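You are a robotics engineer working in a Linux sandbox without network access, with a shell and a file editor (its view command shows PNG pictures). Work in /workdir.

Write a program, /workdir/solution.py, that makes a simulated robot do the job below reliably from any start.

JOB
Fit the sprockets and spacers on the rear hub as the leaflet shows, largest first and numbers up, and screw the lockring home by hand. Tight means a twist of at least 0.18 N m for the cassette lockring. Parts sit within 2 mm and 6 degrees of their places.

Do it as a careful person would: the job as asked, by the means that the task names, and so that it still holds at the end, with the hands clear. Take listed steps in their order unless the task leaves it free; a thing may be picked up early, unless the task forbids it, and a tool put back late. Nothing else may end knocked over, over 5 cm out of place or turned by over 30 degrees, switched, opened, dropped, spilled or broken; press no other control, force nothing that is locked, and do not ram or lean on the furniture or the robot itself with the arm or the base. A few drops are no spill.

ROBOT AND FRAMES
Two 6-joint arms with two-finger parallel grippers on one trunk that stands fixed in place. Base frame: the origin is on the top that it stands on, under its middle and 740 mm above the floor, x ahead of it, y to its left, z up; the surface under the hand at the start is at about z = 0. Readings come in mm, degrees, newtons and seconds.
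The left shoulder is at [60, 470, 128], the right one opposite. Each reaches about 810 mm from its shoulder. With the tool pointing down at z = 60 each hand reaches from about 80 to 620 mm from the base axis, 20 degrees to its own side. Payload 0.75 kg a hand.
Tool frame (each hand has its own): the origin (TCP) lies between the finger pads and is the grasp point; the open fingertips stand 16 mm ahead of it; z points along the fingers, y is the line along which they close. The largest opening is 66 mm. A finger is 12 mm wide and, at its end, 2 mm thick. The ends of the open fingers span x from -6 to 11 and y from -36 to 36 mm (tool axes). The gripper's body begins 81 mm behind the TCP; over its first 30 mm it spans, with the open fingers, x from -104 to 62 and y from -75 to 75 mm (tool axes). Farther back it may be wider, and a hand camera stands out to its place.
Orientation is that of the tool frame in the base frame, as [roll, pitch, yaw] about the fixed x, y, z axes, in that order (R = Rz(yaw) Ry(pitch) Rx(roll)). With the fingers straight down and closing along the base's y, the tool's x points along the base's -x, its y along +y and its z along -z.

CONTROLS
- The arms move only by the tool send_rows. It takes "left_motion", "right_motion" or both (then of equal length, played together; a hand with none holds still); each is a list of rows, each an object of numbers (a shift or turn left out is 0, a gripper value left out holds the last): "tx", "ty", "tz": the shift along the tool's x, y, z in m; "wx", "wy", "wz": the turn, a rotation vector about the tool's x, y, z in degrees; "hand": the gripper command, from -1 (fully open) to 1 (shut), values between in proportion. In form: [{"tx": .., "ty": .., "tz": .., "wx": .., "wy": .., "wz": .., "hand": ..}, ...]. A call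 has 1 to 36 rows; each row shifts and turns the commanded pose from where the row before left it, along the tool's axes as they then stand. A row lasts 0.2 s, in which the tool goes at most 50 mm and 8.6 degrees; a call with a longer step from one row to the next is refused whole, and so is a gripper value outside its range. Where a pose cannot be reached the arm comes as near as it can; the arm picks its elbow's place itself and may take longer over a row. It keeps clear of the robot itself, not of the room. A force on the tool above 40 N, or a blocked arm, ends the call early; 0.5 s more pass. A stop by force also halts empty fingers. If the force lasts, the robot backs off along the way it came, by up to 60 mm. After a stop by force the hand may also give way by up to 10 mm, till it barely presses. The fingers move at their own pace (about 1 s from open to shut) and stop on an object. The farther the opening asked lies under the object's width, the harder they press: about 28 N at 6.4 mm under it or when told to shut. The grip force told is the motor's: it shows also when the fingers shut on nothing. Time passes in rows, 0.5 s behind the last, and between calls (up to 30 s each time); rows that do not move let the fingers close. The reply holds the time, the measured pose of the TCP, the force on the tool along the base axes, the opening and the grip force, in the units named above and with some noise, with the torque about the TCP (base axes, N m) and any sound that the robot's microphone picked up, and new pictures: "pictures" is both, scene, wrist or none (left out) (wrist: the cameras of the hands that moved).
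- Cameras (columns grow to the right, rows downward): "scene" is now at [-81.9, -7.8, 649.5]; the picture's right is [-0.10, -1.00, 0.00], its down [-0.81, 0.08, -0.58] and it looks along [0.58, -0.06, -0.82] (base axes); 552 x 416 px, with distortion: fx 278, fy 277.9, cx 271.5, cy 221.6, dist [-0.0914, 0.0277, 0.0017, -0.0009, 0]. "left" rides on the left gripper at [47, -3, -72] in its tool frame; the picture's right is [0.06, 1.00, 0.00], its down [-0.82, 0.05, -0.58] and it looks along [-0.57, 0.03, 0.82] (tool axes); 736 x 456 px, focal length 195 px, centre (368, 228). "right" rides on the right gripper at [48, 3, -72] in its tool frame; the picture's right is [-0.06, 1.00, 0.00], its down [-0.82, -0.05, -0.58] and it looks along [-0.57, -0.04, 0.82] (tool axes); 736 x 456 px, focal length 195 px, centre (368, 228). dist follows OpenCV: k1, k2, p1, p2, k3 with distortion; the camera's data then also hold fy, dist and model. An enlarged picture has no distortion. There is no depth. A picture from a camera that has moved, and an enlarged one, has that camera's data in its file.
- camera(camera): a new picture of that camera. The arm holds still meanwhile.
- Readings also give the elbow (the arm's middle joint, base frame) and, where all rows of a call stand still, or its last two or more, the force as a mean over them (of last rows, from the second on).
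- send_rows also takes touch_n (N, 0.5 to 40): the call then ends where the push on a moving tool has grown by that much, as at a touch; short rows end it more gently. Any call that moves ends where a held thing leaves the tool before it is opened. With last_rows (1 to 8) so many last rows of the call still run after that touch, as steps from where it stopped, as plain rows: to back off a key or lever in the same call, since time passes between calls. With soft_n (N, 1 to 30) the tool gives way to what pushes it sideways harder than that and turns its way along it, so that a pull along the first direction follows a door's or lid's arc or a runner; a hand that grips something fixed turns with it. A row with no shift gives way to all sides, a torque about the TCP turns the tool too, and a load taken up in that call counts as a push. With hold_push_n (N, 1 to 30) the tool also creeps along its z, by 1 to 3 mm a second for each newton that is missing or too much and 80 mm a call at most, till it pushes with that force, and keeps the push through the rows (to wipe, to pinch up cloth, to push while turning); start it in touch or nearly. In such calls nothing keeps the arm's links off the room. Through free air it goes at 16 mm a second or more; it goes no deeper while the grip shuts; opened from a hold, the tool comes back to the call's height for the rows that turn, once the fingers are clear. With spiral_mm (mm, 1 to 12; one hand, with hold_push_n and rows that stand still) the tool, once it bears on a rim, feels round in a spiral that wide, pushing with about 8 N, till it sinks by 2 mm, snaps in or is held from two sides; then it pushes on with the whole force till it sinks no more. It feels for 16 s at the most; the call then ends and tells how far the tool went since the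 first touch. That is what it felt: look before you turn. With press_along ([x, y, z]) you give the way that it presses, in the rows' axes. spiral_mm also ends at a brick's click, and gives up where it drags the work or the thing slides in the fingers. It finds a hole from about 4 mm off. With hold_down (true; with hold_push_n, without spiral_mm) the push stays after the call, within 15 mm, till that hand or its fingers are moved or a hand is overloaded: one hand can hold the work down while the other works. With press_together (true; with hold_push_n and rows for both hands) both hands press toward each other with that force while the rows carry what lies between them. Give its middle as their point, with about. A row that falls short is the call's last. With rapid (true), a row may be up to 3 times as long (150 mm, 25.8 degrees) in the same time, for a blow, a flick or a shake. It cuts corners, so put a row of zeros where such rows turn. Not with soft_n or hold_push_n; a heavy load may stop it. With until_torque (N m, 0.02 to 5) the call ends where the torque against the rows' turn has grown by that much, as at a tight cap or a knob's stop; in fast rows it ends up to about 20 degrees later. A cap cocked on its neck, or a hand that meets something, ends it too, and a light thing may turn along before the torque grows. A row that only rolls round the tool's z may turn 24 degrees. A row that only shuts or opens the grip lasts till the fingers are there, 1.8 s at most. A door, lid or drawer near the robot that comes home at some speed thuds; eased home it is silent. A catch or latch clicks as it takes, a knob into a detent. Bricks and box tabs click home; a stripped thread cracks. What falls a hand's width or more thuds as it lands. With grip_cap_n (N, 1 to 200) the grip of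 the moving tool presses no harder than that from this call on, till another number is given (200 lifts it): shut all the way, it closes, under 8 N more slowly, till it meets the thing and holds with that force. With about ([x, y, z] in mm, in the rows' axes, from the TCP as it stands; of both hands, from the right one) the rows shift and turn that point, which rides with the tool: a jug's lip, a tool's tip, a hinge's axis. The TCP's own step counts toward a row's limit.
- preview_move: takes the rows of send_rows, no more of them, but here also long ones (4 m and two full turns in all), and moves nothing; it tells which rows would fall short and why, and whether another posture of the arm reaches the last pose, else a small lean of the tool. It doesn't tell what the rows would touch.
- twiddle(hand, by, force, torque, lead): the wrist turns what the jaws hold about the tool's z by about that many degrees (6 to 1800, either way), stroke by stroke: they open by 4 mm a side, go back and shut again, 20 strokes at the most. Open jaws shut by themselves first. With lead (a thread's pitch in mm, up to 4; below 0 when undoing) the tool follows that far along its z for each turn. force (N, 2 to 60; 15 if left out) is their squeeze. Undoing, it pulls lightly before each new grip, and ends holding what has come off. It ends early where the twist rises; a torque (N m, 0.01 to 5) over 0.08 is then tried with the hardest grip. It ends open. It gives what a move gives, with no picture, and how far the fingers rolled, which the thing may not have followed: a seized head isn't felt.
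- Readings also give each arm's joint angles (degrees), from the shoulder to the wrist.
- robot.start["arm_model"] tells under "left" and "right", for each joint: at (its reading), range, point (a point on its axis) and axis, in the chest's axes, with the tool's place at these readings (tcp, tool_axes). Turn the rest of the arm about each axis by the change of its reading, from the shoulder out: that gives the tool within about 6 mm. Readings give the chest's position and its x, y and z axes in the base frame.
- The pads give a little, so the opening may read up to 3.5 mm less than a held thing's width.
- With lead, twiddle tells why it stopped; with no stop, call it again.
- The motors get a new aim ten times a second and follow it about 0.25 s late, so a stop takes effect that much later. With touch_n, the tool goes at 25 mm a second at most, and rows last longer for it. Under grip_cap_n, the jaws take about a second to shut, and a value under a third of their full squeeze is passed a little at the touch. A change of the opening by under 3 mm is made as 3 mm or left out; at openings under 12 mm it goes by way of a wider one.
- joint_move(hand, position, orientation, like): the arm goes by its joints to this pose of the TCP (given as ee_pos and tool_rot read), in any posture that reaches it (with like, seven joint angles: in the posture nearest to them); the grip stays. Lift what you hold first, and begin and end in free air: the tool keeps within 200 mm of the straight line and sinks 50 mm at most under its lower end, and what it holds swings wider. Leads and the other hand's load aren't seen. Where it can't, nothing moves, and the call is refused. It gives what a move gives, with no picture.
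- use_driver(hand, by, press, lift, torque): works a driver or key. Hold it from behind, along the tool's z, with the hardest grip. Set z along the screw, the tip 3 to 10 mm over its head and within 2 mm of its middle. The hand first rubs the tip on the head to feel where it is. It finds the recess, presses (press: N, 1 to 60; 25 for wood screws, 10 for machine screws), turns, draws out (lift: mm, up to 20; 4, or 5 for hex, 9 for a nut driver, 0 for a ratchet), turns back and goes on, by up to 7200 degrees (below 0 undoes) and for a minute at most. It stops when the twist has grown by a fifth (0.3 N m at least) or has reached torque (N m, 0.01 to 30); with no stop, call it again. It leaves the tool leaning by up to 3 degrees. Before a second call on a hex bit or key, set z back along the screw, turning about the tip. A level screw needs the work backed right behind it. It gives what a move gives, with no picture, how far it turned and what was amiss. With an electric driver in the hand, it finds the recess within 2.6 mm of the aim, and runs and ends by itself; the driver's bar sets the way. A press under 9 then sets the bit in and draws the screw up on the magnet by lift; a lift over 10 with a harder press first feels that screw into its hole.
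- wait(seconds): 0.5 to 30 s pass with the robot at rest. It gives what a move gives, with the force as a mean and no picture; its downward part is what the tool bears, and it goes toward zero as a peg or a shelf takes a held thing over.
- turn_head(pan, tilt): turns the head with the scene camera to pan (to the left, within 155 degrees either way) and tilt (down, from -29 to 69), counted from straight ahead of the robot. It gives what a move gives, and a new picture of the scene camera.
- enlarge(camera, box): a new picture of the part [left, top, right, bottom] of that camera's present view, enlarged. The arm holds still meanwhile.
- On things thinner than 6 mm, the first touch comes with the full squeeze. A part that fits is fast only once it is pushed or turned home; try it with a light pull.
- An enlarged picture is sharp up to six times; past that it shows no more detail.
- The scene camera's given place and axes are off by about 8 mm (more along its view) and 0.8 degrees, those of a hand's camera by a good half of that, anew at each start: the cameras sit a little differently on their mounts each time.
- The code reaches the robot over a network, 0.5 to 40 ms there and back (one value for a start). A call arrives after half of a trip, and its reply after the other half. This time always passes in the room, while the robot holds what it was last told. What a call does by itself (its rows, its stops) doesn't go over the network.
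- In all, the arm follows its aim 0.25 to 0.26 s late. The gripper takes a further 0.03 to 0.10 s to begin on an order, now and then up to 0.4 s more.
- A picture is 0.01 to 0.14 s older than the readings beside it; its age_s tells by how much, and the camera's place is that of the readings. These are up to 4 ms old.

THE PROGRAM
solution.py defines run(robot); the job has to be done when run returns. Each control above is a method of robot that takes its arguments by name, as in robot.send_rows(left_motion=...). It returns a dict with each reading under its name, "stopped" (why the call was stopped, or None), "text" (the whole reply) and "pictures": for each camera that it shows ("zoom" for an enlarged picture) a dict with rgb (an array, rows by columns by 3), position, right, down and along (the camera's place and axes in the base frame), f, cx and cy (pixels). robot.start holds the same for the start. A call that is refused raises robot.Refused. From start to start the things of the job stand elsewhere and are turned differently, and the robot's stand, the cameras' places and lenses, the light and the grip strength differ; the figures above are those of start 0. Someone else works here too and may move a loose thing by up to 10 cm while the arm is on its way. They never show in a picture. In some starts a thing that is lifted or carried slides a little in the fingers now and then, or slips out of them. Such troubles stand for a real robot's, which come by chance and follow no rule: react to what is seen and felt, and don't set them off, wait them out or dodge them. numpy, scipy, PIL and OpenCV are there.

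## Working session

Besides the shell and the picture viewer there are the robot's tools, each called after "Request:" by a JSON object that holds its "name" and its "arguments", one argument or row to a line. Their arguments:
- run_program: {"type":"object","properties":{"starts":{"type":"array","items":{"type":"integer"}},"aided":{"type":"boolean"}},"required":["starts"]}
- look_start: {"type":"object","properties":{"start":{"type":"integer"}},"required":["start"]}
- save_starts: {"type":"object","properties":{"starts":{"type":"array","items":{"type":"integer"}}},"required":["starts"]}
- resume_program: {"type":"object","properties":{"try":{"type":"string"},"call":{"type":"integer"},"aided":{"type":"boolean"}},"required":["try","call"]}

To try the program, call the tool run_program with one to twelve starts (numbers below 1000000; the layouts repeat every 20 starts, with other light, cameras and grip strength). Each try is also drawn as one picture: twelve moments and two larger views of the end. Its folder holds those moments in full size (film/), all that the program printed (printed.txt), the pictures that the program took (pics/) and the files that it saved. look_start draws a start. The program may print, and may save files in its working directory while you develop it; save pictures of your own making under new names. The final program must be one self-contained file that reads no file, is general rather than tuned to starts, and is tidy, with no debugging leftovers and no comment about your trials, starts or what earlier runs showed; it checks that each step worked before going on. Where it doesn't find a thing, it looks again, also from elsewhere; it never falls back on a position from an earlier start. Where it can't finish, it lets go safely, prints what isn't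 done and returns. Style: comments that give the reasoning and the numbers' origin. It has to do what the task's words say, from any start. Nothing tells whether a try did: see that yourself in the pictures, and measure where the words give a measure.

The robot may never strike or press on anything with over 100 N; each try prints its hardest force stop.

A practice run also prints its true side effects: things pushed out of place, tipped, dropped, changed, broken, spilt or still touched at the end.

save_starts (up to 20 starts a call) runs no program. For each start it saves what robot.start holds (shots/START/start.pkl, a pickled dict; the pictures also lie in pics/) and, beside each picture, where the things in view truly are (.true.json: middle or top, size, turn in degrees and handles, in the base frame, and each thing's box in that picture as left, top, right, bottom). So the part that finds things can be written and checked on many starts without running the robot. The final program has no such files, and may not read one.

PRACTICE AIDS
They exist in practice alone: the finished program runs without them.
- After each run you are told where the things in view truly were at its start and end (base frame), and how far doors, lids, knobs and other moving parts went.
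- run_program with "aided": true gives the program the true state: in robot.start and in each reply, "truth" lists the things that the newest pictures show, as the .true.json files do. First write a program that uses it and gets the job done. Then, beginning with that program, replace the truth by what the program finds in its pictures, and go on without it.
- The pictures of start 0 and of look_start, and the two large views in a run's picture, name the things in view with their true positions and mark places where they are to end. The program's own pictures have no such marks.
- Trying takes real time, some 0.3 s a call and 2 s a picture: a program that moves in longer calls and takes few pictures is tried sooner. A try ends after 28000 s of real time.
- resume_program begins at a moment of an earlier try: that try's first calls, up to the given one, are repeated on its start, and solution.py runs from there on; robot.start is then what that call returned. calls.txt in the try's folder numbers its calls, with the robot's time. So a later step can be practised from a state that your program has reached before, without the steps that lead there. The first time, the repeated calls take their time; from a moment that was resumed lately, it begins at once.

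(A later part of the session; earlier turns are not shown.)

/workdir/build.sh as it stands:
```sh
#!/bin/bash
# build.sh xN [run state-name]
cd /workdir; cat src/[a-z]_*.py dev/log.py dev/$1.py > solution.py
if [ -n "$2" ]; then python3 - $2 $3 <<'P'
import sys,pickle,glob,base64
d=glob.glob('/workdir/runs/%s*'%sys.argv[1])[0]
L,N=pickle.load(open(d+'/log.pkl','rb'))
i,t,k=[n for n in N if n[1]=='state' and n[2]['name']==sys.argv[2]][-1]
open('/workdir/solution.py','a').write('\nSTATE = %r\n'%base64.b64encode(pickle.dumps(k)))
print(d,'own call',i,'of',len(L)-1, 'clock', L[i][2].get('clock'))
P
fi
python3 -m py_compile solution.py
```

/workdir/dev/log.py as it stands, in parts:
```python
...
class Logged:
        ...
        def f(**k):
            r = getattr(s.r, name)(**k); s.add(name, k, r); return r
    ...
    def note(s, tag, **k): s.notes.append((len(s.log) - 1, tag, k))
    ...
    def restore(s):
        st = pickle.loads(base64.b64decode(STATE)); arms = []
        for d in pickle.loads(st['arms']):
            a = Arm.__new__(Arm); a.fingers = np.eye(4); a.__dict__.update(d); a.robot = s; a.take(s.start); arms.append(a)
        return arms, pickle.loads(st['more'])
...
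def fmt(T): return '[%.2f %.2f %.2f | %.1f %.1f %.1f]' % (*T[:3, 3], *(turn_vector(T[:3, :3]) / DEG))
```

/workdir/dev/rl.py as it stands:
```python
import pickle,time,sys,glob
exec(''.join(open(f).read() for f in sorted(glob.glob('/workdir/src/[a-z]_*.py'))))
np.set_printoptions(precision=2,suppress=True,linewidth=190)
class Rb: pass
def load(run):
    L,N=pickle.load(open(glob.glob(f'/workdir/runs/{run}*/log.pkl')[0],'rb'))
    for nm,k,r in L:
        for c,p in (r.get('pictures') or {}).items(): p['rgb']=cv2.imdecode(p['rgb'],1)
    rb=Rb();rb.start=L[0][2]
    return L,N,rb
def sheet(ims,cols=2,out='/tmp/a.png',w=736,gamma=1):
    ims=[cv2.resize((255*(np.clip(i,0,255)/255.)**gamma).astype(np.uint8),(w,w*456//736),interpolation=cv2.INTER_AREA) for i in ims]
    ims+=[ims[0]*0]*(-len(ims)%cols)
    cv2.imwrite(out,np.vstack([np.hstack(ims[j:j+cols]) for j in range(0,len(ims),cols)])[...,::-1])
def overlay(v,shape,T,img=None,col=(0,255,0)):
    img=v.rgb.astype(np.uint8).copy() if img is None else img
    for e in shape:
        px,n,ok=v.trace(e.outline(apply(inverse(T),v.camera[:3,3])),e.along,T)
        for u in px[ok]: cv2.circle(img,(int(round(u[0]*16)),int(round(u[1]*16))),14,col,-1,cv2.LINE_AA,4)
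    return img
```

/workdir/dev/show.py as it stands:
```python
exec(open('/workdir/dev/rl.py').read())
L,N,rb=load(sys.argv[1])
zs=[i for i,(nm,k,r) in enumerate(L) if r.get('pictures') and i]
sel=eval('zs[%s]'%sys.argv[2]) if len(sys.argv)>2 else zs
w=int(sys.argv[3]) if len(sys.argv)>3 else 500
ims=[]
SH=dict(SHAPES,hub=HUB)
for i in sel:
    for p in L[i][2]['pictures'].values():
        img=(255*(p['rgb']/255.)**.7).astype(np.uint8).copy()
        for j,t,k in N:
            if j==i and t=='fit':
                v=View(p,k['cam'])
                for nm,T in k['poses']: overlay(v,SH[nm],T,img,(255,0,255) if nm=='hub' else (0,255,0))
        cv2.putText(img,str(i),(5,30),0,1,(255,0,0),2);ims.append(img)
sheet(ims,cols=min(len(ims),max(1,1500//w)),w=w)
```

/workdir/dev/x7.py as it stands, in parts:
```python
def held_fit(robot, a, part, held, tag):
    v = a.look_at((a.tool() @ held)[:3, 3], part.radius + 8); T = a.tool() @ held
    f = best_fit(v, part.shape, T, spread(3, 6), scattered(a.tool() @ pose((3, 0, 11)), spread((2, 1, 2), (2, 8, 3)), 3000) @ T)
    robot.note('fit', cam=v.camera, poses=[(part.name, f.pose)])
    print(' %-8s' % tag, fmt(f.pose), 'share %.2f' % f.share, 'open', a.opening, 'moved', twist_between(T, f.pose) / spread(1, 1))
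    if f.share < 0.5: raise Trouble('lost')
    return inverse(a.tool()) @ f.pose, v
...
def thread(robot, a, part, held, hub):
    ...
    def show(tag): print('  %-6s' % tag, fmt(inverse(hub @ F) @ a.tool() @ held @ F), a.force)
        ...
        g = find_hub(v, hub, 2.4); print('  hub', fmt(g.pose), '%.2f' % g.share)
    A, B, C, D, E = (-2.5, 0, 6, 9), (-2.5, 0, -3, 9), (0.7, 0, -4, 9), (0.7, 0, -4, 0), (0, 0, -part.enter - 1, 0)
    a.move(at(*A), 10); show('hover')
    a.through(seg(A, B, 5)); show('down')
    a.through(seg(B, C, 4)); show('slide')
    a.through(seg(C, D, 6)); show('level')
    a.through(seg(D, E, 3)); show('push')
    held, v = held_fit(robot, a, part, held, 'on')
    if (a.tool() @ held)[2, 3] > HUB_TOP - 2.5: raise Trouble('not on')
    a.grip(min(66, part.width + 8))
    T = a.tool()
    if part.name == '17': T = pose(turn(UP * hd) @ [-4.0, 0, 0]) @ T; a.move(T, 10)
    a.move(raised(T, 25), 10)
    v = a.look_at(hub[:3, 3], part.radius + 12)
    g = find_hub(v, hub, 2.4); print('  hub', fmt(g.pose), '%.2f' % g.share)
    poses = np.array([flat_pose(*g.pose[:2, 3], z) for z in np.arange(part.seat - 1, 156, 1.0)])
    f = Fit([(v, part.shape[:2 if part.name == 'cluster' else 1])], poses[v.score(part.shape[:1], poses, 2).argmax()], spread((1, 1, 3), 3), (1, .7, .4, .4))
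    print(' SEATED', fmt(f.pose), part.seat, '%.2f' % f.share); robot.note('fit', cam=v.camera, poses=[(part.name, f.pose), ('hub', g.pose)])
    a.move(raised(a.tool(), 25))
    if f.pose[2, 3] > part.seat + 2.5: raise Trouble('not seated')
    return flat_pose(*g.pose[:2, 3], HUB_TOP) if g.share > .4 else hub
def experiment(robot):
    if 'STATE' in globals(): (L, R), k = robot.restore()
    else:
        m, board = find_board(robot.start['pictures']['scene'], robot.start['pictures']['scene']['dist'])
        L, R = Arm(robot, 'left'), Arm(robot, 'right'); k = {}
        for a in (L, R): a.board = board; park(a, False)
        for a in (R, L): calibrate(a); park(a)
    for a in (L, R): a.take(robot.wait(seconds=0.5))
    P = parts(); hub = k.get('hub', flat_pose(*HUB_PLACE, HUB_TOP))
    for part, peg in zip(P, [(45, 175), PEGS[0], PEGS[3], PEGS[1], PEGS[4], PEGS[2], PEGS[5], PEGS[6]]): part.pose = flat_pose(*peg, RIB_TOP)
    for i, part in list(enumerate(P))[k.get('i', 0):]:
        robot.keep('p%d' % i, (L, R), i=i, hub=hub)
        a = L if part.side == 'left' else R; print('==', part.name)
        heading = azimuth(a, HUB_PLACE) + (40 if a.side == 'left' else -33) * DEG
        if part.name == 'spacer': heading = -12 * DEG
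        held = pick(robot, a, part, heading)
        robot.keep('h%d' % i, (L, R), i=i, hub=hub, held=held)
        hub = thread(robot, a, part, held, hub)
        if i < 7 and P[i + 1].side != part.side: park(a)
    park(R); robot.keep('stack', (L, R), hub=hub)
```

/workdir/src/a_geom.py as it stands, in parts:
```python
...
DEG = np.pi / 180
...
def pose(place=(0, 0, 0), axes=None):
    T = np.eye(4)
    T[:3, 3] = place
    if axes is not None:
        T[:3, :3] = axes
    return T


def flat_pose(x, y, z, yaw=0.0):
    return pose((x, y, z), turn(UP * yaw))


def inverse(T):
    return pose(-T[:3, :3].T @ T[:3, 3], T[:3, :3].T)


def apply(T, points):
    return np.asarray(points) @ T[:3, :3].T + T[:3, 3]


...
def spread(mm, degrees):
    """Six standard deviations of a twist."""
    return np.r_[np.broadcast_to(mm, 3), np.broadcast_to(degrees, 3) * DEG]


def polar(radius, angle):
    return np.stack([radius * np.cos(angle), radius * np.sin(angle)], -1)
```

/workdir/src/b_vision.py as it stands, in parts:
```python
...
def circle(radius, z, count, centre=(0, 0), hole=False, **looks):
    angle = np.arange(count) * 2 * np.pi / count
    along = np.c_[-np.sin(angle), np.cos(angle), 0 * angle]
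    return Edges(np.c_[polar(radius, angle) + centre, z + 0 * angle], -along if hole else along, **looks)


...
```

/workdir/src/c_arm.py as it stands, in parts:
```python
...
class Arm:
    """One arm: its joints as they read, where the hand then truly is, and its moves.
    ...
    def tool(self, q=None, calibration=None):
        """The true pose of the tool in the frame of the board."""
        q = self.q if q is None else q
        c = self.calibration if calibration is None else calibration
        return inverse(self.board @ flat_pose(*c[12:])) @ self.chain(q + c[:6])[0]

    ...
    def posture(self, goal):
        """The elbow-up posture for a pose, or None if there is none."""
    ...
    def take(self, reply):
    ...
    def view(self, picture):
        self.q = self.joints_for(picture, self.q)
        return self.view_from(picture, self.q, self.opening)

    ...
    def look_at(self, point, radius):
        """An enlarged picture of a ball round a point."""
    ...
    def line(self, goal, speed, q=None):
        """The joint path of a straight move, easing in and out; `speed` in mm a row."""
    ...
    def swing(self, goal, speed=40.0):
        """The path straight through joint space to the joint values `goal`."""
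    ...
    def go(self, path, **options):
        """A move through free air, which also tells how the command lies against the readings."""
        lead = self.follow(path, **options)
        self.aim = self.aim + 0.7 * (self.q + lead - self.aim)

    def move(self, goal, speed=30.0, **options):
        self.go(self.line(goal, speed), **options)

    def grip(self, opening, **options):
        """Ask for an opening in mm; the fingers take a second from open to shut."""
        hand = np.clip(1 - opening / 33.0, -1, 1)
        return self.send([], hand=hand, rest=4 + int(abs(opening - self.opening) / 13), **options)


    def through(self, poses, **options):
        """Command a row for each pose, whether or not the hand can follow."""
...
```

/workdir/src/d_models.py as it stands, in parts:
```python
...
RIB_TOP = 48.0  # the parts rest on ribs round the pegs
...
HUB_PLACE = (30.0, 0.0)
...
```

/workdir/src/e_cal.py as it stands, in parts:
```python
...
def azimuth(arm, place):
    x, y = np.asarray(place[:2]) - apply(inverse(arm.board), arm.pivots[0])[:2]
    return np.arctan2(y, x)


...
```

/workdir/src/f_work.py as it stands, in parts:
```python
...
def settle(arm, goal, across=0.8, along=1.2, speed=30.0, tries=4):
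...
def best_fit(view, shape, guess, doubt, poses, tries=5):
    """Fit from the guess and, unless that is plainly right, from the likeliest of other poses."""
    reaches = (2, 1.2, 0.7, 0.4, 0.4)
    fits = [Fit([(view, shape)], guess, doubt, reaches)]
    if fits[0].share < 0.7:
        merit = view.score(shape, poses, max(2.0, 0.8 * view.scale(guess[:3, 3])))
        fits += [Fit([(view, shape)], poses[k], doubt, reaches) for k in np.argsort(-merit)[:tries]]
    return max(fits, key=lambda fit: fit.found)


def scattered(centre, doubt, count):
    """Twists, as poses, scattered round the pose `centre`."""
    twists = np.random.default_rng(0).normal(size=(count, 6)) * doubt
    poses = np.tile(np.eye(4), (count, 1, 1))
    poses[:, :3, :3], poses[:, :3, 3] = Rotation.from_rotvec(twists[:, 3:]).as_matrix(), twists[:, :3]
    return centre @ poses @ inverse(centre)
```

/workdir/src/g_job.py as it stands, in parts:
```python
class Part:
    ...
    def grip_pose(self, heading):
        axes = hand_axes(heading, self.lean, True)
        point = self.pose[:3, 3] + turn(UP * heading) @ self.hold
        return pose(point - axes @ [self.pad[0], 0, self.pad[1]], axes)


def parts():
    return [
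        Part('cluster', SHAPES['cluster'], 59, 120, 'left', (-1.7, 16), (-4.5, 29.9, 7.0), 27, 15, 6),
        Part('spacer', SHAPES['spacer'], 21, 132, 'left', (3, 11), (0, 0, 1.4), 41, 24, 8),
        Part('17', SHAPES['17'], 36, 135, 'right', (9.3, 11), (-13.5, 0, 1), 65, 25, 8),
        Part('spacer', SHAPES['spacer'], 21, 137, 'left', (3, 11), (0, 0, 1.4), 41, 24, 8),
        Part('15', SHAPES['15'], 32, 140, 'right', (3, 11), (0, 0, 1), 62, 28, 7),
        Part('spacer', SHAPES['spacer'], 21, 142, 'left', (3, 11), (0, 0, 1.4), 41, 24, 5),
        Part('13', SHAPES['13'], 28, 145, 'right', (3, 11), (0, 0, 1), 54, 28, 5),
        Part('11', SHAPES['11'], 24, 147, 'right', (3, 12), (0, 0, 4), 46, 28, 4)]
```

View /tmp/a.png

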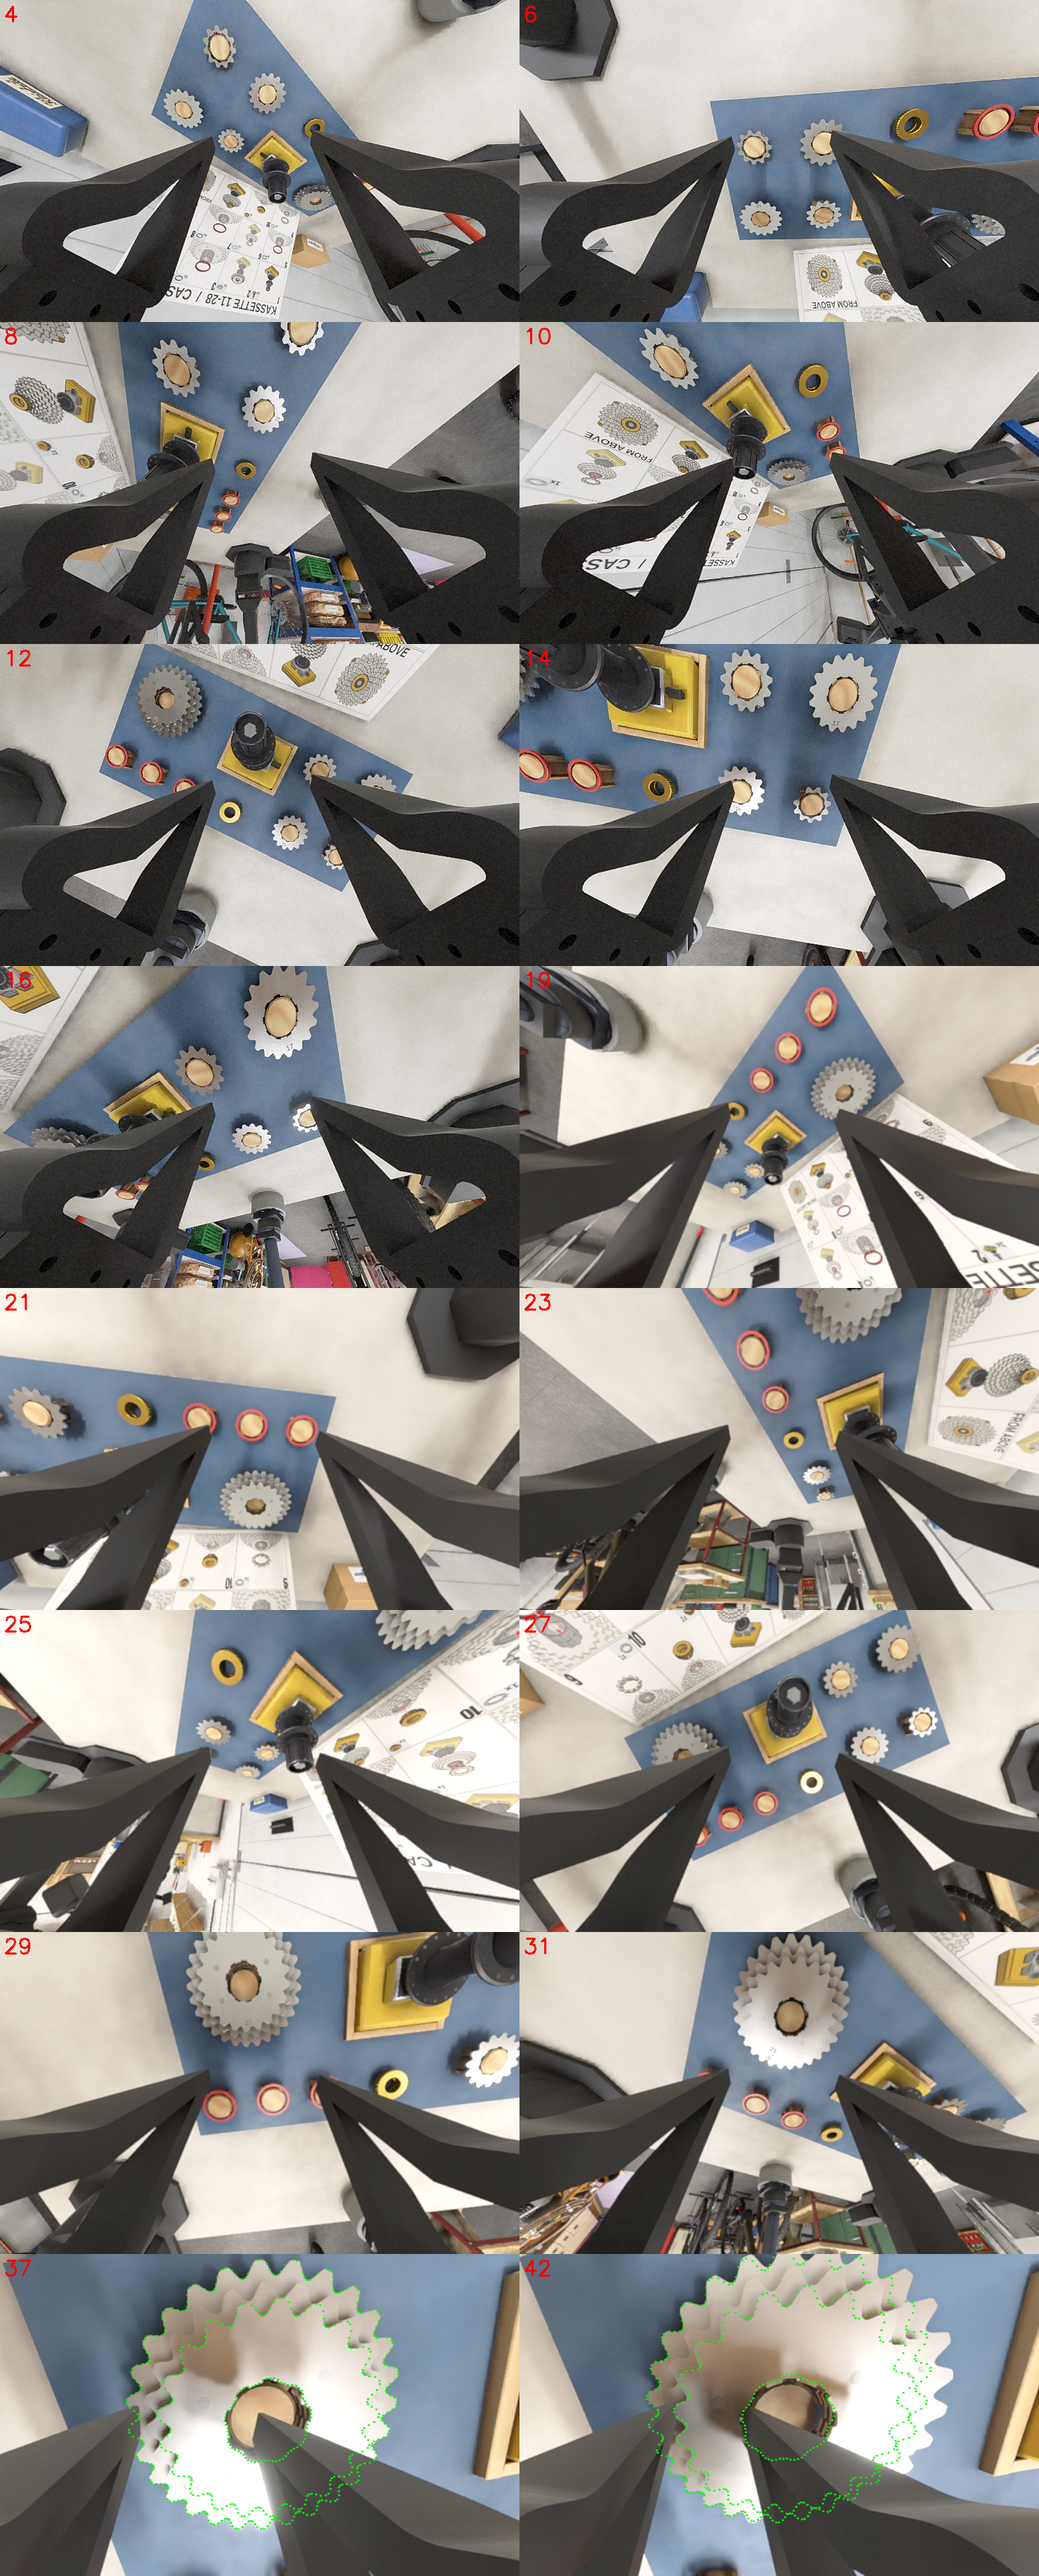

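```bash
cd /workdir && python3 - <<'E'
s=open('src/g_job.py').read()
s=s.replace("59, 120, 'left', (-1.7, 16), (-4.5, 29.9, 7.0), 27, 15, 6","59, 122, 'left', (-1.7, 16), (-4.8, 29.9, 8.2), 27, 8, 6")
for z in(147,145,142,140,137,135,132): s=s.replace(', %d, '%z,', %d , '%(z+2))
s=s.replace(' , ',', ').replace("41, 24, 5","41, 24, 4").replace("54, 28, 5","54, 28, 4").replace("46, 28, 4","46, 28, 3").replace("62, 28, 7","62, 28, 6")
open('src/g_job.py','w').write(s)
s=open('src/f_work.py').read()
s=s.replace("reaches = (2, 1.2, 0.7, 0.4, 0.4)","reaches = (3, 2, 1.2, 0.7, 0.4, 0.4)")
open('src/f_work.py','w').write(s)
s=open('dev/x7.py').read()
s=s.replace("(2, 8, 3)), 3000)","(6, 8, 3)), 6000)")
s=s.replace("HUB_TOP - 2.5","HUB_TOP - 2")
s=s.replace("part.seat + 2.5","part.seat + 3")
open('dev/x7.py','w').write(s)
s=open('dev/show.py').read()
s=s.replace("if r.get('pictures') and i]","if 'zoom' in (r.get('pictures') or {})]")
open('dev/show.py','w').write(s)
E
grep Part\( src/g_job.py; ./build.sh x7
```

```text
        Part('cluster', SHAPES['cluster'], 59, 122, 'left', (-1.7, 16), (-4.8, 29.9, 8.2), 27, 8, 6),
        Part('spacer', SHAPES['spacer'], 21, 134, 'left', (3, 11), (0, 0, 1.4), 41, 24, 8),
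        Part('17', SHAPES['17'], 36, 137, 'right', (9.3, 11), (-13.5, 0, 1), 65, 25, 8),
        Part('spacer', SHAPES['spacer'], 21, 139, 'left', (3, 11), (0, 0, 1.4), 41, 24, 8),
        Part('15', SHAPES['15'], 32, 142, 'right', (3, 11), (0, 0, 1), 62, 28, 6),
        Part('spacer', SHAPES['spacer'], 21, 144, 'left', (3, 11), (0, 0, 1.4), 41, 24, 4),
        Part('13', SHAPES['13'], 28, 147, 'right', (3, 11), (0, 0, 1), 54, 28, 4),
        Part('11', SHAPES['11'], 24, 149, 'right', (3, 12), (0, 0, 4), 46, 28, 3)]
```

Request:
{"name": "run_program", "arguments": {
  "starts": [0,4],
  "aided": true
}}

```text
start 0: the program ran to its end; ended at 159 s after 93 calls; force stops 0; side effects: none; picture: runs/018_start0/film.png
truly, at the start (base frame, mm): sprocket cluster middle [385.0, 195.0, 54.0], turned -90.0 degrees; spacer ring middle [260.0, 245.0, 50.0], turned -90.0 degrees; seventeen-tooth sprocket middle [400.0, -195.0, 49.0], turned -90.0 degrees; spacer ring middle [260.0, 177.0, 50.0], turned -90.0 degrees; fifteen-tooth sprocket middle [275.0, -95.0, 49.0], turned -90.0 degrees; spacer ring middle [260.0, 109.0, 50.0], turned -90.0 degrees; thirteen-tooth sprocket middle [395.0, -90.0, 49.0], turned -90.0 degrees; collared sprocket middle [275.0, -190.0, 51.0], turned -90.0 degrees; cassette lockring middle [258.0, 20.0, 37.0], turned -90.0 degrees; rear hub middle [370.0, 20.0, 92.0], turned -90.0 degrees; cassette work board middle [340.0, 20.0, 26.0], turned -90.0 degrees; cassette leaflet middle [609.0, 77.0, 133.0], turned -84.0 degrees
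truly, at the end (base frame, mm): sprocket cluster middle [370.0, 20.0, 128.0], turned -90.0 degrees; spacer ring middle [260.0, 245.0, 50.0], turned -90.0 degrees; seventeen-tooth sprocket middle [417.0, -186.0, 47.0], turned -78.0 degrees; spacer ring middle [260.0, 177.0, 50.0], turned -90.0 degrees; fifteen-tooth sprocket middle [275.0, -95.0, 49.0], turned -90.0 degrees; spacer ring middle [370.0, 20.0, 135.0], turned -94.0 degrees; thirteen-tooth sprocket middle [395.0, -90.0, 49.0], turned -90.0 degrees; collared sprocket middle [275.0, -190.0, 51.0], turned -90.0 degrees; cassette lockring middle [258.0, 20.0, 37.0], turned -90.0 degrees; rear hub middle [370.0, 20.0, 92.0], turned -90.0 degrees; cassette work board middle [340.0, 20.0, 26.0], turned -90.0 degrees; cassette leaflet middle [609.0, 77.0, 133.0], turned -84.0 degrees; spares tin middle [660.0, -465.0, 28.0], turned -96.0 degrees
0.01  0.05  0.12 -0.05  0.02]
  hover  [-2.25 -1.36 2.91 | 0.0 -8.9 0.2] [ 5.2 -8.9 -0.3]
  down   [-2.29 -0.32 0.94 | -0.3 -9.6 -0.0] [ 2.2 -5.2  1.6]
  slide  [-1.53 -0.10 0.40 | -0.3 -9.1 -0.4] [-8.6 12.6 -0.9]
  level  [-0.01 -0.74 -2.00 | -0.1 -0.3 -0.3] [-6.6  9.1 -4. ]
  push   [0.14 -0.87 -5.43 | -0.0 -0.3 -0.1] [ 2.1 -4.   3.3]
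 on       [29.50 -0.51 148.10 | -0.4 1.6 -0.2] share 0.75 open 27.7 moved [-0.41  0.02  0.46 -0.23  1.81 -0.08]
  hub [28.53 -0.78 153.00 | -0.0 0.0 -0.0] 0.38
 SEATED [29.70 -0.96 123.32 | -0.0 0.1 -0.2] 122 0.74
== spacer
 located [-79.87 90.11 47.80 | -0.0 0.1 0.0] 138 0.96
 gripped  [-79.83 89.93 48.00 | -1.6 1.0 -0.1] share 0.74 open 40.3 moved [ 0.09 -0.28  0.06 -1.56  1.04 -0.1 ]
 lifted   [-78.70 89.54 174.85 | -2.2 14.4 -2.1] share 0.76 open 40.3 moved [ 0.68  0.15 -0.17 -0.72 13.34 -1.56]
 hover    [27.59 0.32 164.61 | -2.1 -24.6 -0.4] share 0.72 open 40.3 moved [ -0.96  -0.07   0.42   0.43 -15.61  -0.91]
  hub [29.45 0.18 153.01 | 0.0 0.0 -0.0] 0.59
  hover  [-1.80 0.22 5.05 | 0.2 -8.8 -0.2] [-2.9  6.7 -0.8]
  down   [-1.74 -0.30 -1.55 | -0.0 -9.2 -0.2] [ 0.8 -0.7  4.2]
  slide  [-0.51 -0.05 -4.55 | 0.1 -9.0 -0.1] [-2.9  6.3 -0.4]
  level  [-0.28 -0.37 -6.20 | 0.2 0.2 -0.3] [-5.6  9.1 -2.6]
  push   [-0.35 -0.70 -8.40 | 0.1 0.2 -0.2] [ 2.  -3.8  2.7]
 on       [29.51 -0.47 144.04 | 0.0 -1.0 -0.3] share 0.58 open 40.3 moved [ 0.07 -0.01 -0.43 -0.06 -1.18 -0.01]
  hub [28.98 -0.31 153.01 | 0.0 0.0 0.1] 0.42
 SEATED [29.44 -0.33 134.48 | -0.1 -0.7 0.0] 134 0.67
== 17
 located [60.42 -215.23 48.94 | 0.1 -0.3 -0.1] 221 0.98
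 gripped  [61.92 -214.63 49.61 | -0.3 -0.5 1.3] share 0.97 open 60.8 moved [ 1.54  0.58  1.49 -0.31 -0.57  1.39]
Traceback (most recent call last):
  File "solution.py", line 825, in run
    try: experiment(r)
         ~~~~~~~~~~^^^
  File "solution.py", line 899, in experiment
    held = pick(robot, a, part, heading)
  File "solution.py", line 850, in pick
    a.move(raised(a.tool(), 25), 10)
    ~~~~~~^^^^^^^^^^^^^^^^^^^^^^^^^^
  File "solution.py", line 533, in move
    self.go(self.line(goal, speed), **options)
    ~~~~~~~^^^^^^^^^^^^^^^^^^^^^^^^^^^^^^^^^^^
  File "solution.py", line 529, in go
    lead = self.follow(path, **options)
  File "solution.py", line 500, in follow
    raise Trouble("the %s arm was stopped: %s" % (self.side, stopped))
<run_path>.Trouble: the right arm was stopped: stopped in row 4 (right hand): the held thing left the tool; the commanded pose is now the measured one

start 4: the program ran to its end; ended at 103 s after 56 calls; force stops 0; side effects: cs cluster is still touched; picture: runs/018_start4/film.png
truly, at the start (base frame, mm): sprocket cluster middle [285.0, 195.0, 54.0], turned -90.0 degrees; spacer ring middle [160.0, 245.0, 50.0], turned -90.0 degrees; seventeen-tooth sprocket middle [300.0, -195.0, 49.0], turned -90.0 degrees; spacer ring middle [160.0, 177.0, 50.0], turned -90.0 degrees; fifteen-tooth sprocket middle [175.0, -95.0, 49.0], turned -90.0 degrees; spacer ring middle [160.0, 109.0, 50.0], turned -90.0 degrees; thirteen-tooth sprocket middle [295.0, -90.0, 49.0], turned -90.0 degrees; collared sprocket middle [175.0, -190.0, 51.0], turned -90.0 degrees; cassette lockring middle [158.0, 20.0, 37.0], turned -90.0 degrees; rear hub middle [270.0, 20.0, 92.0], turned -90.0 degrees; cassette work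 board middle [240.0, 20.0, 26.0], turned -90.0 degrees; cassette leaflet middle [517.0, 79.0, 133.0], turned -85.0 degrees
truly, at the end (base frame, mm): sprocket cluster middle [269.0, 19.0, 160.0], turned -90.0 degrees; spacer ring middle [160.0, 245.0, 50.0], turned -90.0 degrees; seventeen-tooth sprocket middle [300.0, -195.0, 49.0], turned -90.0 degrees; spacer ring middle [160.0, 177.0, 50.0], turned -90.0 degrees; fifteen-tooth sprocket middle [175.0, -95.0, 49.0], turned -90.0 degrees; spacer ring middle [160.0, 109.0, 50.0], turned -90.0 degrees; thirteen-tooth sprocket middle [295.0, -90.0, 49.0], turned -90.0 degrees; collared sprocket middle [175.0, -190.0, 51.0], turned -90.0 degrees; cassette lockring middle [158.0, 20.0, 37.0], turned -90.0 degrees; rear hub middle [270.0, 20.0, 92.0], turned -90.0 degrees; cassette work board middle [240.0, 20.0, 26.0], turned -90.0 degrees; cassette leaflet middle [517.0, 79.0, 133.0], turned -85.0 degrees; spares tin middle [560.0, -465.0, 28.0], turned -96.0 degrees
right calibrated [2.32 1.75 3.01 2.44 3.05 3.02 3.82]
left calibrated [1.18 0.81 1.15 1.27 1.18 1.43 2.58]
== cluster
 located [45.65 175.10 48.39 | -0.1 0.1 -0.0] 321 0.80
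 gripped  [45.21 175.64 48.13 | -0.2 0.2 -1.3] share 0.76 open 27.5 moved [-0.24  0.34  0.28 -0.1   0.15 -1.23]
 lifted   [42.01 178.45 173.37 | 0.1 0.4 -1.5] share 0.76 open 27.5 moved [ 0.05 -0.08 -0.17 -0.12 -0.12  0.08]
 hover    [28.35 0.43 163.04 | -3.6 -8.3 0.1] share 0.81 open 27.5 moved [ 0.    0.    0.03  0.08 -0.05 -0.  ]
  hover  [-1.97 -0.11 5.85 | 0.3 -9.0 0.0] [ 2.6 -8.6 -0.5]
  down   [-2.12 -0.12 0.05 | -0.3 -9.5 -0.2] [0.1 0.  1.2]
  slide  [-0.65 -0.60 -0.10 | -0.3 -9.3 -0.2] [-4.7  9.8  2.1]
  level  [-0.06 -0.81 0.58 | -0.5 -0.9 -0.4] [-4.5  8.3  1.4]
  push   [0.59 -1.52 -0.10 | -0.7 -1.0 -0.2] [ 1.1 -3.1 11.6]
 on       [29.17 -1.75 153.72 | -1.2 1.4 -0.5] share 0.81 open 27.5 moved [-0.42  0.05  0.82 -0.18  1.93 -0.28]
Traceback (most recent call last):
  File "solution.py", line 825, in run
    try: experiment(r)
         ~~~~~~~~~~^^^
  File "solution.py", line 901, in experiment
    hub = thread(robot, a, part, held, hub)
  File "solution.py", line 871, in thread
    if (a.tool() @ held)[2, 3] > HUB_TOP - 2: raise Trouble('not on')
                                              ^^^^^^^^^^^^^^^^^^^^^^^
<run_path>.Trouble: not on
```

```bash
cd /workdir && python3 dev/show.py 018_start0 -2: 736; python3 - <<'E'
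exec(open('/workdir/dev/rl.py').read())
L,N,rb=load('018_start0');st=[k for i,t,k in N if t=='state'][-1]
a=Arm.__new__(Arm);a.__dict__.update(pickle.loads(st['arms'])[1]);F=flat_pose(60.4,-215.2,48,azimuth(a,HUB_PLACE)-33*DEG)
for nm,k,r in L[-9:]:
    if 'left_force' in r: a.take(r);print(nm,apply(inverse(F)@a.tool(),[(9.3,0,11),(8.3,0,16),(-1.7,0,16)]).ravel(),r['right_force'],r['right_opening'],r['right_gripper_force'],[(t['centre'],t['tilt']) for t in r.get('truth',[]) if 'seventeen' in t['name']])
E
```

```text
send_rows [-14.41   0.14  27.84 -13.21   0.12  22.88 -22.27   0.11  18.66] [1.1, 0.2, 2.4] 66.1 0.1 [([400.0, -195.0, 49.0], 0)]
send_rows [-17.06  -0.35  13.77 -15.83  -0.34   8.82 -24.88  -0.34   4.56] [0.3, 0.4, 2.6] 66.1 0.0 [([400.0, -195.0, 49.0], 0)]
send_rows [-17.93  -0.22   1.35 -16.71  -0.21  -3.6  -25.76  -0.21  -7.86] [0.4, 0.3, 2.8] 66.1 0.1 [([400.0, -195.0, 49.0], 0)]
send_rows [-14.03   0.17  -0.8  -12.85   0.17  -5.76 -21.93   0.13  -9.95] [-4.5, -3.8, -0.8] 66.1 0.0 [([400.0, -195.0, 49.0], 0)]
send_rows [-13.55  -0.77   0.92 -12.37  -0.79  -4.04 -21.46  -0.75  -8.22] [-1.4, 0.2, -2.9] 66.1 0.0 [([400.0, -195.0, 49.0], 0)]
send_rows [-14.29  -0.22   0.59 -13.12  -0.24  -4.37 -22.21  -0.2   -8.54] [-1.8, -0.6, -0.1] 60.8 26.7 [([402.0, -194.0, 50.0], 1)]
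send_rows [-14.74   0.22  21.96 -13.58   0.2   16.99 -22.67   0.24  12.84] [-1.7, -0.4, -0.4] 0.0 21.0 [([417.0, -186.0, 47.0], 27)]
```

View /tmp/a.png

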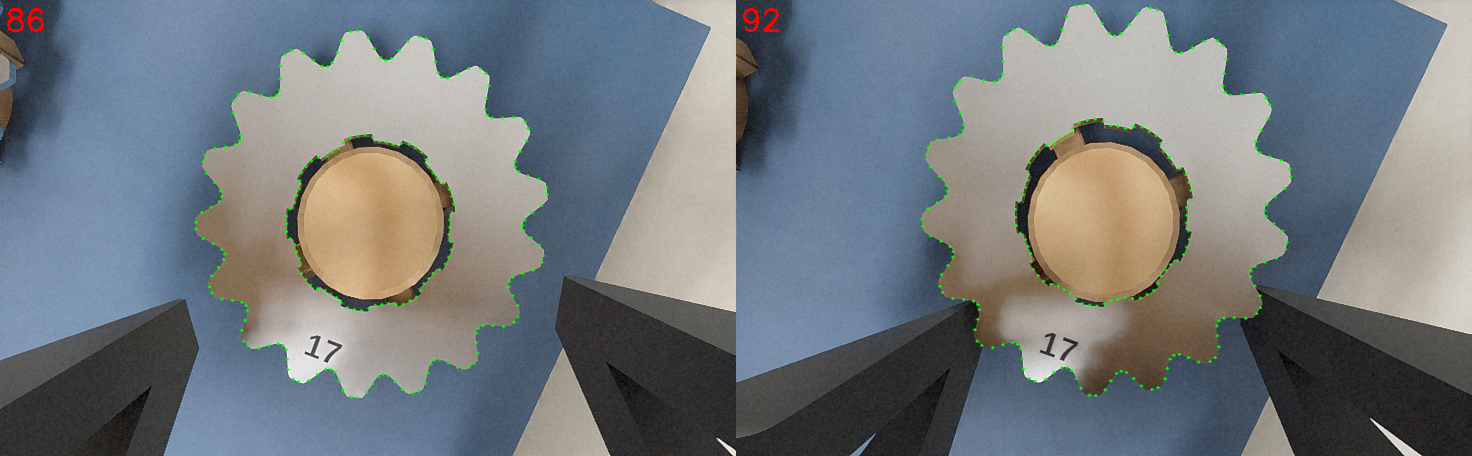

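```bash
cd /workdir && python3 - <<'E'
s=open('dev/x7.py').read()
s=s[:s.index('def experiment')]+'''def experiment(robot):
    (L, R), k = robot.restore(); a = R
    a.take(robot.wait(seconds=0.5))
    part = parts()[2]; part.pose = flat_pose(60.4, -215.2, RIB_TOP)
    heading = azimuth(a, HUB_PLACE) - 33 * DEG; F = flat_pose(60.4, -215.2, 48, heading)
    def show(tag): print('  %-7s' % tag, apply(inverse(F) @ a.tool(), [(px, 0, pz), (8.3, 0, 16), (-1.7, 0, 16)]).ravel(), a.force, a.opening, a.reply['right_gripper_force'])
    def seen():
        v = a.look_at(part.pose[:3, 3], 45); f = best_fit(v, part.shape, part.pose, spread(3, 6), scattered(part.pose, spread(2, 3), 1000) @ part.pose)
        robot.note('fit', cam=v.camera, poses=[('17', f.pose)]); print('     disc', fmt(inverse(F) @ f.pose @ flat_pose(0, 0, 0, heading)), '%.2f' % f.share)
    first = True
    for lean, depth, dd in ((14, 14, 5), (14, 9, 7), (25, 11, 6), (14, 5, 9)):
        print('TEST', lean, depth)
        pz = 16 - depth; px = 8.3 + depth * 0.2
        part.lean = lean * DEG; part.pad = (px, pz)
        def G(d, z=1): part.hold = np.array([-d, 0, z]); return part.grip_pose(heading)
        if first: a.go(a.swing(a.posture(G(19, 140)))); first = False
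        a.move(G(19, 30)); settle(a, G(19, depth + 10), .7, 3); settle(a, G(19), 1, 1.5, 10, 2); show('down')
        a.through([G(d) for d in np.linspace(18, dd, 8)]); show('pressed'); seen()
        a.grip(0); show('shut'); seen()
        T = a.tool()
        a.through([pose(F[:3, :3] @ [-s, 0, 0]) @ T for s in (0.7, 1.4)]); show('back'); seen()
        a.take(robot.wait(seconds=2)); show('waited')
        a.grip(66); a.through([G(d) for d in np.linspace(12, 19, 4)]); a.move(G(19, 30), 10)
'''
open('dev/x8.py','w').write(s)
E
./build.sh x8 018_start0 p2
```

```text
/workdir/runs/018_start0 own call 83 of 93 clock 145.0
```

Request:
{"name": "resume_program", "arguments": {
  "try": "018_start0",
  "call": 83
}}

```text
start 0: the program ran to its end; ended at 230 s after 60 calls; force stops 0; side effects: none; picture: runs/019_start0/film.png
truly, at the start (base frame, mm): sprocket cluster middle [385.0, 195.0, 54.0], turned -90.0 degrees; spacer ring middle [260.0, 245.0, 50.0], turned -90.0 degrees; seventeen-tooth sprocket middle [400.0, -195.0, 49.0], turned -90.0 degrees; spacer ring middle [260.0, 177.0, 50.0], turned -90.0 degrees; fifteen-tooth sprocket middle [275.0, -95.0, 49.0], turned -90.0 degrees; spacer ring middle [260.0, 109.0, 50.0], turned -90.0 degrees; thirteen-tooth sprocket middle [395.0, -90.0, 49.0], turned -90.0 degrees; collared sprocket middle [275.0, -190.0, 51.0], turned -90.0 degrees; cassette lockring middle [258.0, 20.0, 37.0], turned -90.0 degrees; rear hub middle [370.0, 20.0, 92.0], turned -90.0 degrees; cassette work board middle [340.0, 20.0, 26.0], turned -90.0 degrees; cassette leaflet middle [609.0, 77.0, 133.0], turned -84.0 degrees
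truly, at the end (base frame, mm): sprocket cluster middle [370.0, 20.0, 128.0], turned -90.0 degrees; spacer ring middle [260.0, 245.0, 50.0], turned -90.0 degrees; seventeen-tooth sprocket middle [401.0, -194.0, 49.0], turned -80.0 degrees; spacer ring middle [260.0, 177.0, 50.0], turned -90.0 degrees; fifteen-tooth sprocket middle [275.0, -95.0, 49.0], turned -90.0 degrees; spacer ring middle [370.0, 20.0, 135.0], turned -94.0 degrees; thirteen-tooth sprocket middle [395.0, -90.0, 49.0], turned -90.0 degrees; collared sprocket middle [275.0, -190.0, 51.0], turned -90.0 degrees; cassette lockring middle [258.0, 20.0, 37.0], turned -90.0 degrees; rear hub middle [370.0, 20.0, 92.0], turned -90.0 degrees; cassette work board middle [340.0, 20.0, 26.0], turned -90.0 degrees; cassette leaflet middle [609.0, 77.0, 133.0], turned -84.0 degrees; spares tin middle [660.0, -465.0, 28.0], turned -96.0 degrees
1   0.69   0.69  -6.33   0.69 -13.58 -16.05   0.76 -15.94] [-6.  -4.2  2.4] 66.1 0.1
     disc [1.09 0.66 0.86 | -0.0 -0.3 1.2] 0.93
  shut    [ -6.64   0.56   0.79  -6.06   0.56 -13.48 -15.77   0.63 -15.84] [-5.6 -4.8  3.6] 64.7 27.8
     disc [1.19 0.54 0.90 | -0.1 -0.4 1.1] 0.93
  back    [ -6.82   0.46   0.75  -6.19   0.46 -13.51 -15.9    0.55 -15.9 ] [5.9 4.1 1.9] 64.7 27.5
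     disc [0.90 0.65 0.84 | 0.0 -0.3 1.0] 0.93
  waited  [ -7.13   0.51   0.65  -6.5    0.51 -13.61 -16.21   0.58 -16.01] [6.  4.8 1.3] 65.0 27.9
TEST 14 9
  down    [-19.3    0.7    0.36 -18.84   0.71  -8.81 -28.54   0.69 -11.25] [1.9 1.6 3. ] 66.1 0.1
  pressed [ -9.26   0.53  -0.81  -8.85   0.52  -9.98 -18.56   0.56 -12.38] [-4.3 -3.5  0.8] 66.1 0.1
     disc [1.18 0.79 0.62 | -0.0 -0.3 2.6] 0.94
  shut    [-10.15   0.47  -1.27  -9.81   0.48 -10.45 -19.54   0.54 -12.77] [-6.9 -5.1  2.4] 63.3 25.3
     disc [1.48 -0.02 1.34 | -1.2 -0.5 4.7] 0.93
  back    [-11.14   0.67  -1.44 -10.78   0.7  -10.62 -20.5    0.83 -12.96] [ 4.7  3.3 -0.4] 62.7 24.6
     disc [1.53 0.45 1.44 | -1.9 -0.8 5.5] 0.95
  waited  [-11.68   0.72  -1.55 -11.32   0.74 -10.72 -21.04   0.85 -13.06] [ 3.5  3.6 -0.7] 62.4 23.0
TEST 25 11
  down    [-18.16   1.39   1.47 -15.47   1.38  -9.42 -24.52   1.38 -13.67] [1.2 1.1 4.1] 66.1 0.1
  pressed [ -6.87  -0.07  -0.62  -4.2   -0.06 -11.51 -13.26  -0.09 -15.75] [-5.4 -4.5 -0.2] 66.1 0.1
     disc [1.59 0.33 0.96 | -0.1 -0.4 6.1] 0.94
  shut    [ -7.56   0.08  -0.77  -4.99   0.09 -11.69 -14.09   0.06 -15.85] [-6.7 -3.9  2.3] 64.1 24.3
     disc [1.47 -0.14 1.45 | -1.2 -0.3 7.2] 0.95
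  back    [ -9.25  -0.18  -0.75  -6.66  -0.17 -11.66 -15.75  -0.24 -15.83] [ 3.9  2.5 -0.4] 61.9 24.2
     disc [1.43 0.03 3.09 | -2.6 0.1 8.3] 0.97
  waited  [ -9.47  -0.19  -0.75  -6.89  -0.18 -11.66 -15.97  -0.24 -15.83] [ 2.7  0.9 -0.9] 61.9 24.1
TEST 14 5
  down    [-19.53   0.05   0.97 -19.31   0.06  -4.12 -29.03   0.07  -6.5 ] [0.8 0.1 3. ] 66.1 0.1
  pressed [-10.99   0.36  -0.63 -10.77   0.37  -5.73 -20.49   0.4   -8.1 ] [-6.1 -4.8 -0.2] 66.1 0.0
     disc [1.36 0.52 0.83 | -0.1 -0.3 9.4] 0.94
  shut    [-10.59   0.32  -0.72 -10.37   0.33  -5.81 -20.08   0.36  -8.2 ] [-2.8 -1.1  2.9] 64.7 24.6
     disc [1.38 0.50 0.82 | -0.1 -0.3 9.5] 0.95
  back    [-10.72   0.28  -0.69 -10.46   0.3   -5.78 -20.16   0.33  -8.24] [5.3 5.1 0.8] 64.7 25.3
     disc [1.37 0.55 0.77 | 0.1 -0.3 9.5] 0.95
  waited  [-11.09   0.2   -0.72 -10.84   0.22  -5.81 -20.53   0.24  -8.25] [3.1 2.2 0. ] 64.7 24.9
```

```bash
cd /workdir && cat runs/019*/printed.txt | head -20
```

```text
TEST 14 14
  down    [-18.54   0.84   1.54 -17.89   0.88 -12.72 -27.6    0.84 -15.12] [0.8 0.9 2.6] 66.1 0.1
  pressed [ -6.91   0.69   0.69  -6.33   0.69 -13.58 -16.05   0.76 -15.94] [-6.  -4.2  2.4] 66.1 0.1
     disc [1.09 0.66 0.86 | -0.0 -0.3 1.2] 0.93
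  shut    [ -6.64   0.56   0.79  -6.06   0.56 -13.48 -15.77   0.63 -15.84] [-5.6 -4.8  3.6] 64.7 27.8
     disc [1.19 0.54 0.90 | -0.1 -0.4 1.1] 0.93
  back    [ -6.82   0.46   0.75  -6.19   0.46 -13.51 -15.9    0.55 -15.9 ] [5.9 4.1 1.9] 64.7 27.5
     disc [0.90 0.65 0.84 | 0.0 -0.3 1.0] 0.93
  waited  [ -7.13   0.51   0.65  -6.5    0.51 -13.61 -16.21   0.58 -16.01] [6.  4.8 1.3] 65.0 27.9
TEST 14 9
  down    [-19.3    0.7    0.36 -18.84   0.71  -8.81 -28.54   0.69 -11.25] [1.9 1.6 3. ] 66.1 0.1
  pressed [ -9.26   0.53  -0.81  -8.85   0.52  -9.98 -18.56   0.56 -12.38] [-4.3 -3.5  0.8] 66.1 0.1
     disc [1.18 0.79 0.62 | -0.0 -0.3 2.6] 0.94
  shut    [-10.15   0.47  -1.27  -9.81   0.48 -10.45 -19.54   0.54 -12.77] [-6.9 -5.1  2.4] 63.3 25.3
     disc [1.48 -0.02 1.34 | -1.2 -0.5 4.7] 0.93
  back    [-11.14   0.67  -1.44 -10.78   0.7  -10.62 -20.5    0.83 -12.96] [ 4.7  3.3 -0.4] 62.7 24.6
     disc [1.53 0.45 1.44 | -1.9 -0.8 5.5] 0.95
  waited  [-11.68   0.72  -1.55 -11.32   0.74 -10.72 -21.04   0.85 -13.06] [ 3.5  3.6 -0.7] 62.4 23.0
TEST 25 11
  down    [-18.16   1.39   1.47 -15.47   1.38  -9.42 -24.52   1.38 -13.67] [1.2 1.1 4.1] 66.1 0.1
```

```bash
cd /workdir && cat > /tmp/m.py <<'E'
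exec(open('/workdir/dev/rl.py').read())
L,N,rb=load('019');st=[k for i,t,k in load('018_start0')[1] if t=='state'][-1]
a=Arm.__new__(Arm);a.__dict__.update(pickle.loads(st['arms'])[1])
img=np.full((800,1500,3),255,np.uint8)
fits=[n for n in N if n[1]=='fit']
for j,(i,t,k) in enumerate(fits):
    a.take([r for _,_,r in L[:i] if 'left_tool_rot' in r][-1]);a.view(L[i][2]['pictures']['zoom']);T=k['poses'][0][1];M=inverse(T)@a.tool()
    hd=np.arctan2(M[1,0],M[0,0]);F=flat_pose(0,0,0,-hd);M=F@M
    o=np.array([190+375*(j//3),110+260*(j%3)]);px=lambda p:(o+np.array([-p[1],-p[0]])*4.8).astype(int)
    u=np.linspace(0,17,600);d=np.interp(np.abs(u-np.round(u)),[0,.06,.12,.18,.25,.32,.38,.44,.5],[5.16,4.97,4.57,3.62,2.18,.93,.05,0,0])
    P=polar(36.26-d,(u/17-.25)*2*np.pi-hd);P=P[P[:,0]<10]
    for p in P: cv2.circle(img,tuple(px(p)),1,(0,0,0),-1)
    for ang in np.arange(90,270,2)*DEG: cv2.circle(img,tuple(px(polar(35.56,ang))),1,(0,180,0),-1)
    for s in(-1,1):
        E=[]
        for A,B in(((8.31,0,16),(14.46,2.99,-15)),((-1.68,0,16),(-12.52,2.99,-15))):
            A,B=[apply(M,(np.array(p)+[0,a.opening/2,0])*[1,s,1]) for p in(A,B)];E.append(A+(B-A)*(1-A[2])/(B[2]-A[2]))
        cv2.line(img,tuple(px(E[0])),tuple(px(E[1])),(0,0,255),2)
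        print(j,s,'edge r %.2f ang %.1f'%(np.hypot(*E[0][:2]),((np.arctan2(E[0][1],E[0][0])+hd)/DEG)%360),end=' | ')
    print(a.opening)
cv2.imwrite('/tmp/a.png',img)
E
python3 /tmp/m.py
```

```text
0 -1 edge r 35.24 ang 125.5 | 0 1 edge r 35.47 ang 280.4 | 66.1
1 -1 edge r 34.48 ang 125.5 | 1 1 edge r 34.78 ang 280.4 | 64.7
2 -1 edge r 34.47 ang 125.6 | 2 1 edge r 34.80 ang 280.4 | 64.7
3 -1 edge r 35.56 ang 128.8 | 3 1 edge r 35.90 ang 274.6 | 66.1
4 -1 edge r 34.87 ang 128.9 | 4 1 edge r 34.84 ang 269.7 | 63.3
5 -1 edge r 34.85 ang 129.0 | 5 1 edge r 34.86 ang 267.4 | 62.7
6 -1 edge r 35.31 ang 123.3 | 6 1 edge r 35.69 ang 274.0 | 66.1
7 -1 edge r 34.81 ang 123.3 | 7 1 edge r 34.79 ang 270.9 | 64.1
8 -1 edge r 34.47 ang 126.2 | 8 1 edge r 34.76 ang 265.9 | 61.9
9 -1 edge r 35.70 ang 125.1 | 9 1 edge r 36.16 ang 265.1 | 66.1
10 -1 edge r 34.89 ang 124.8 | 10 1 edge r 35.37 ang 265.2 | 64.7
11 -1 edge r 34.91 ang 124.8 | 11 1 edge r 35.38 ang 265.1 | 64.7
```

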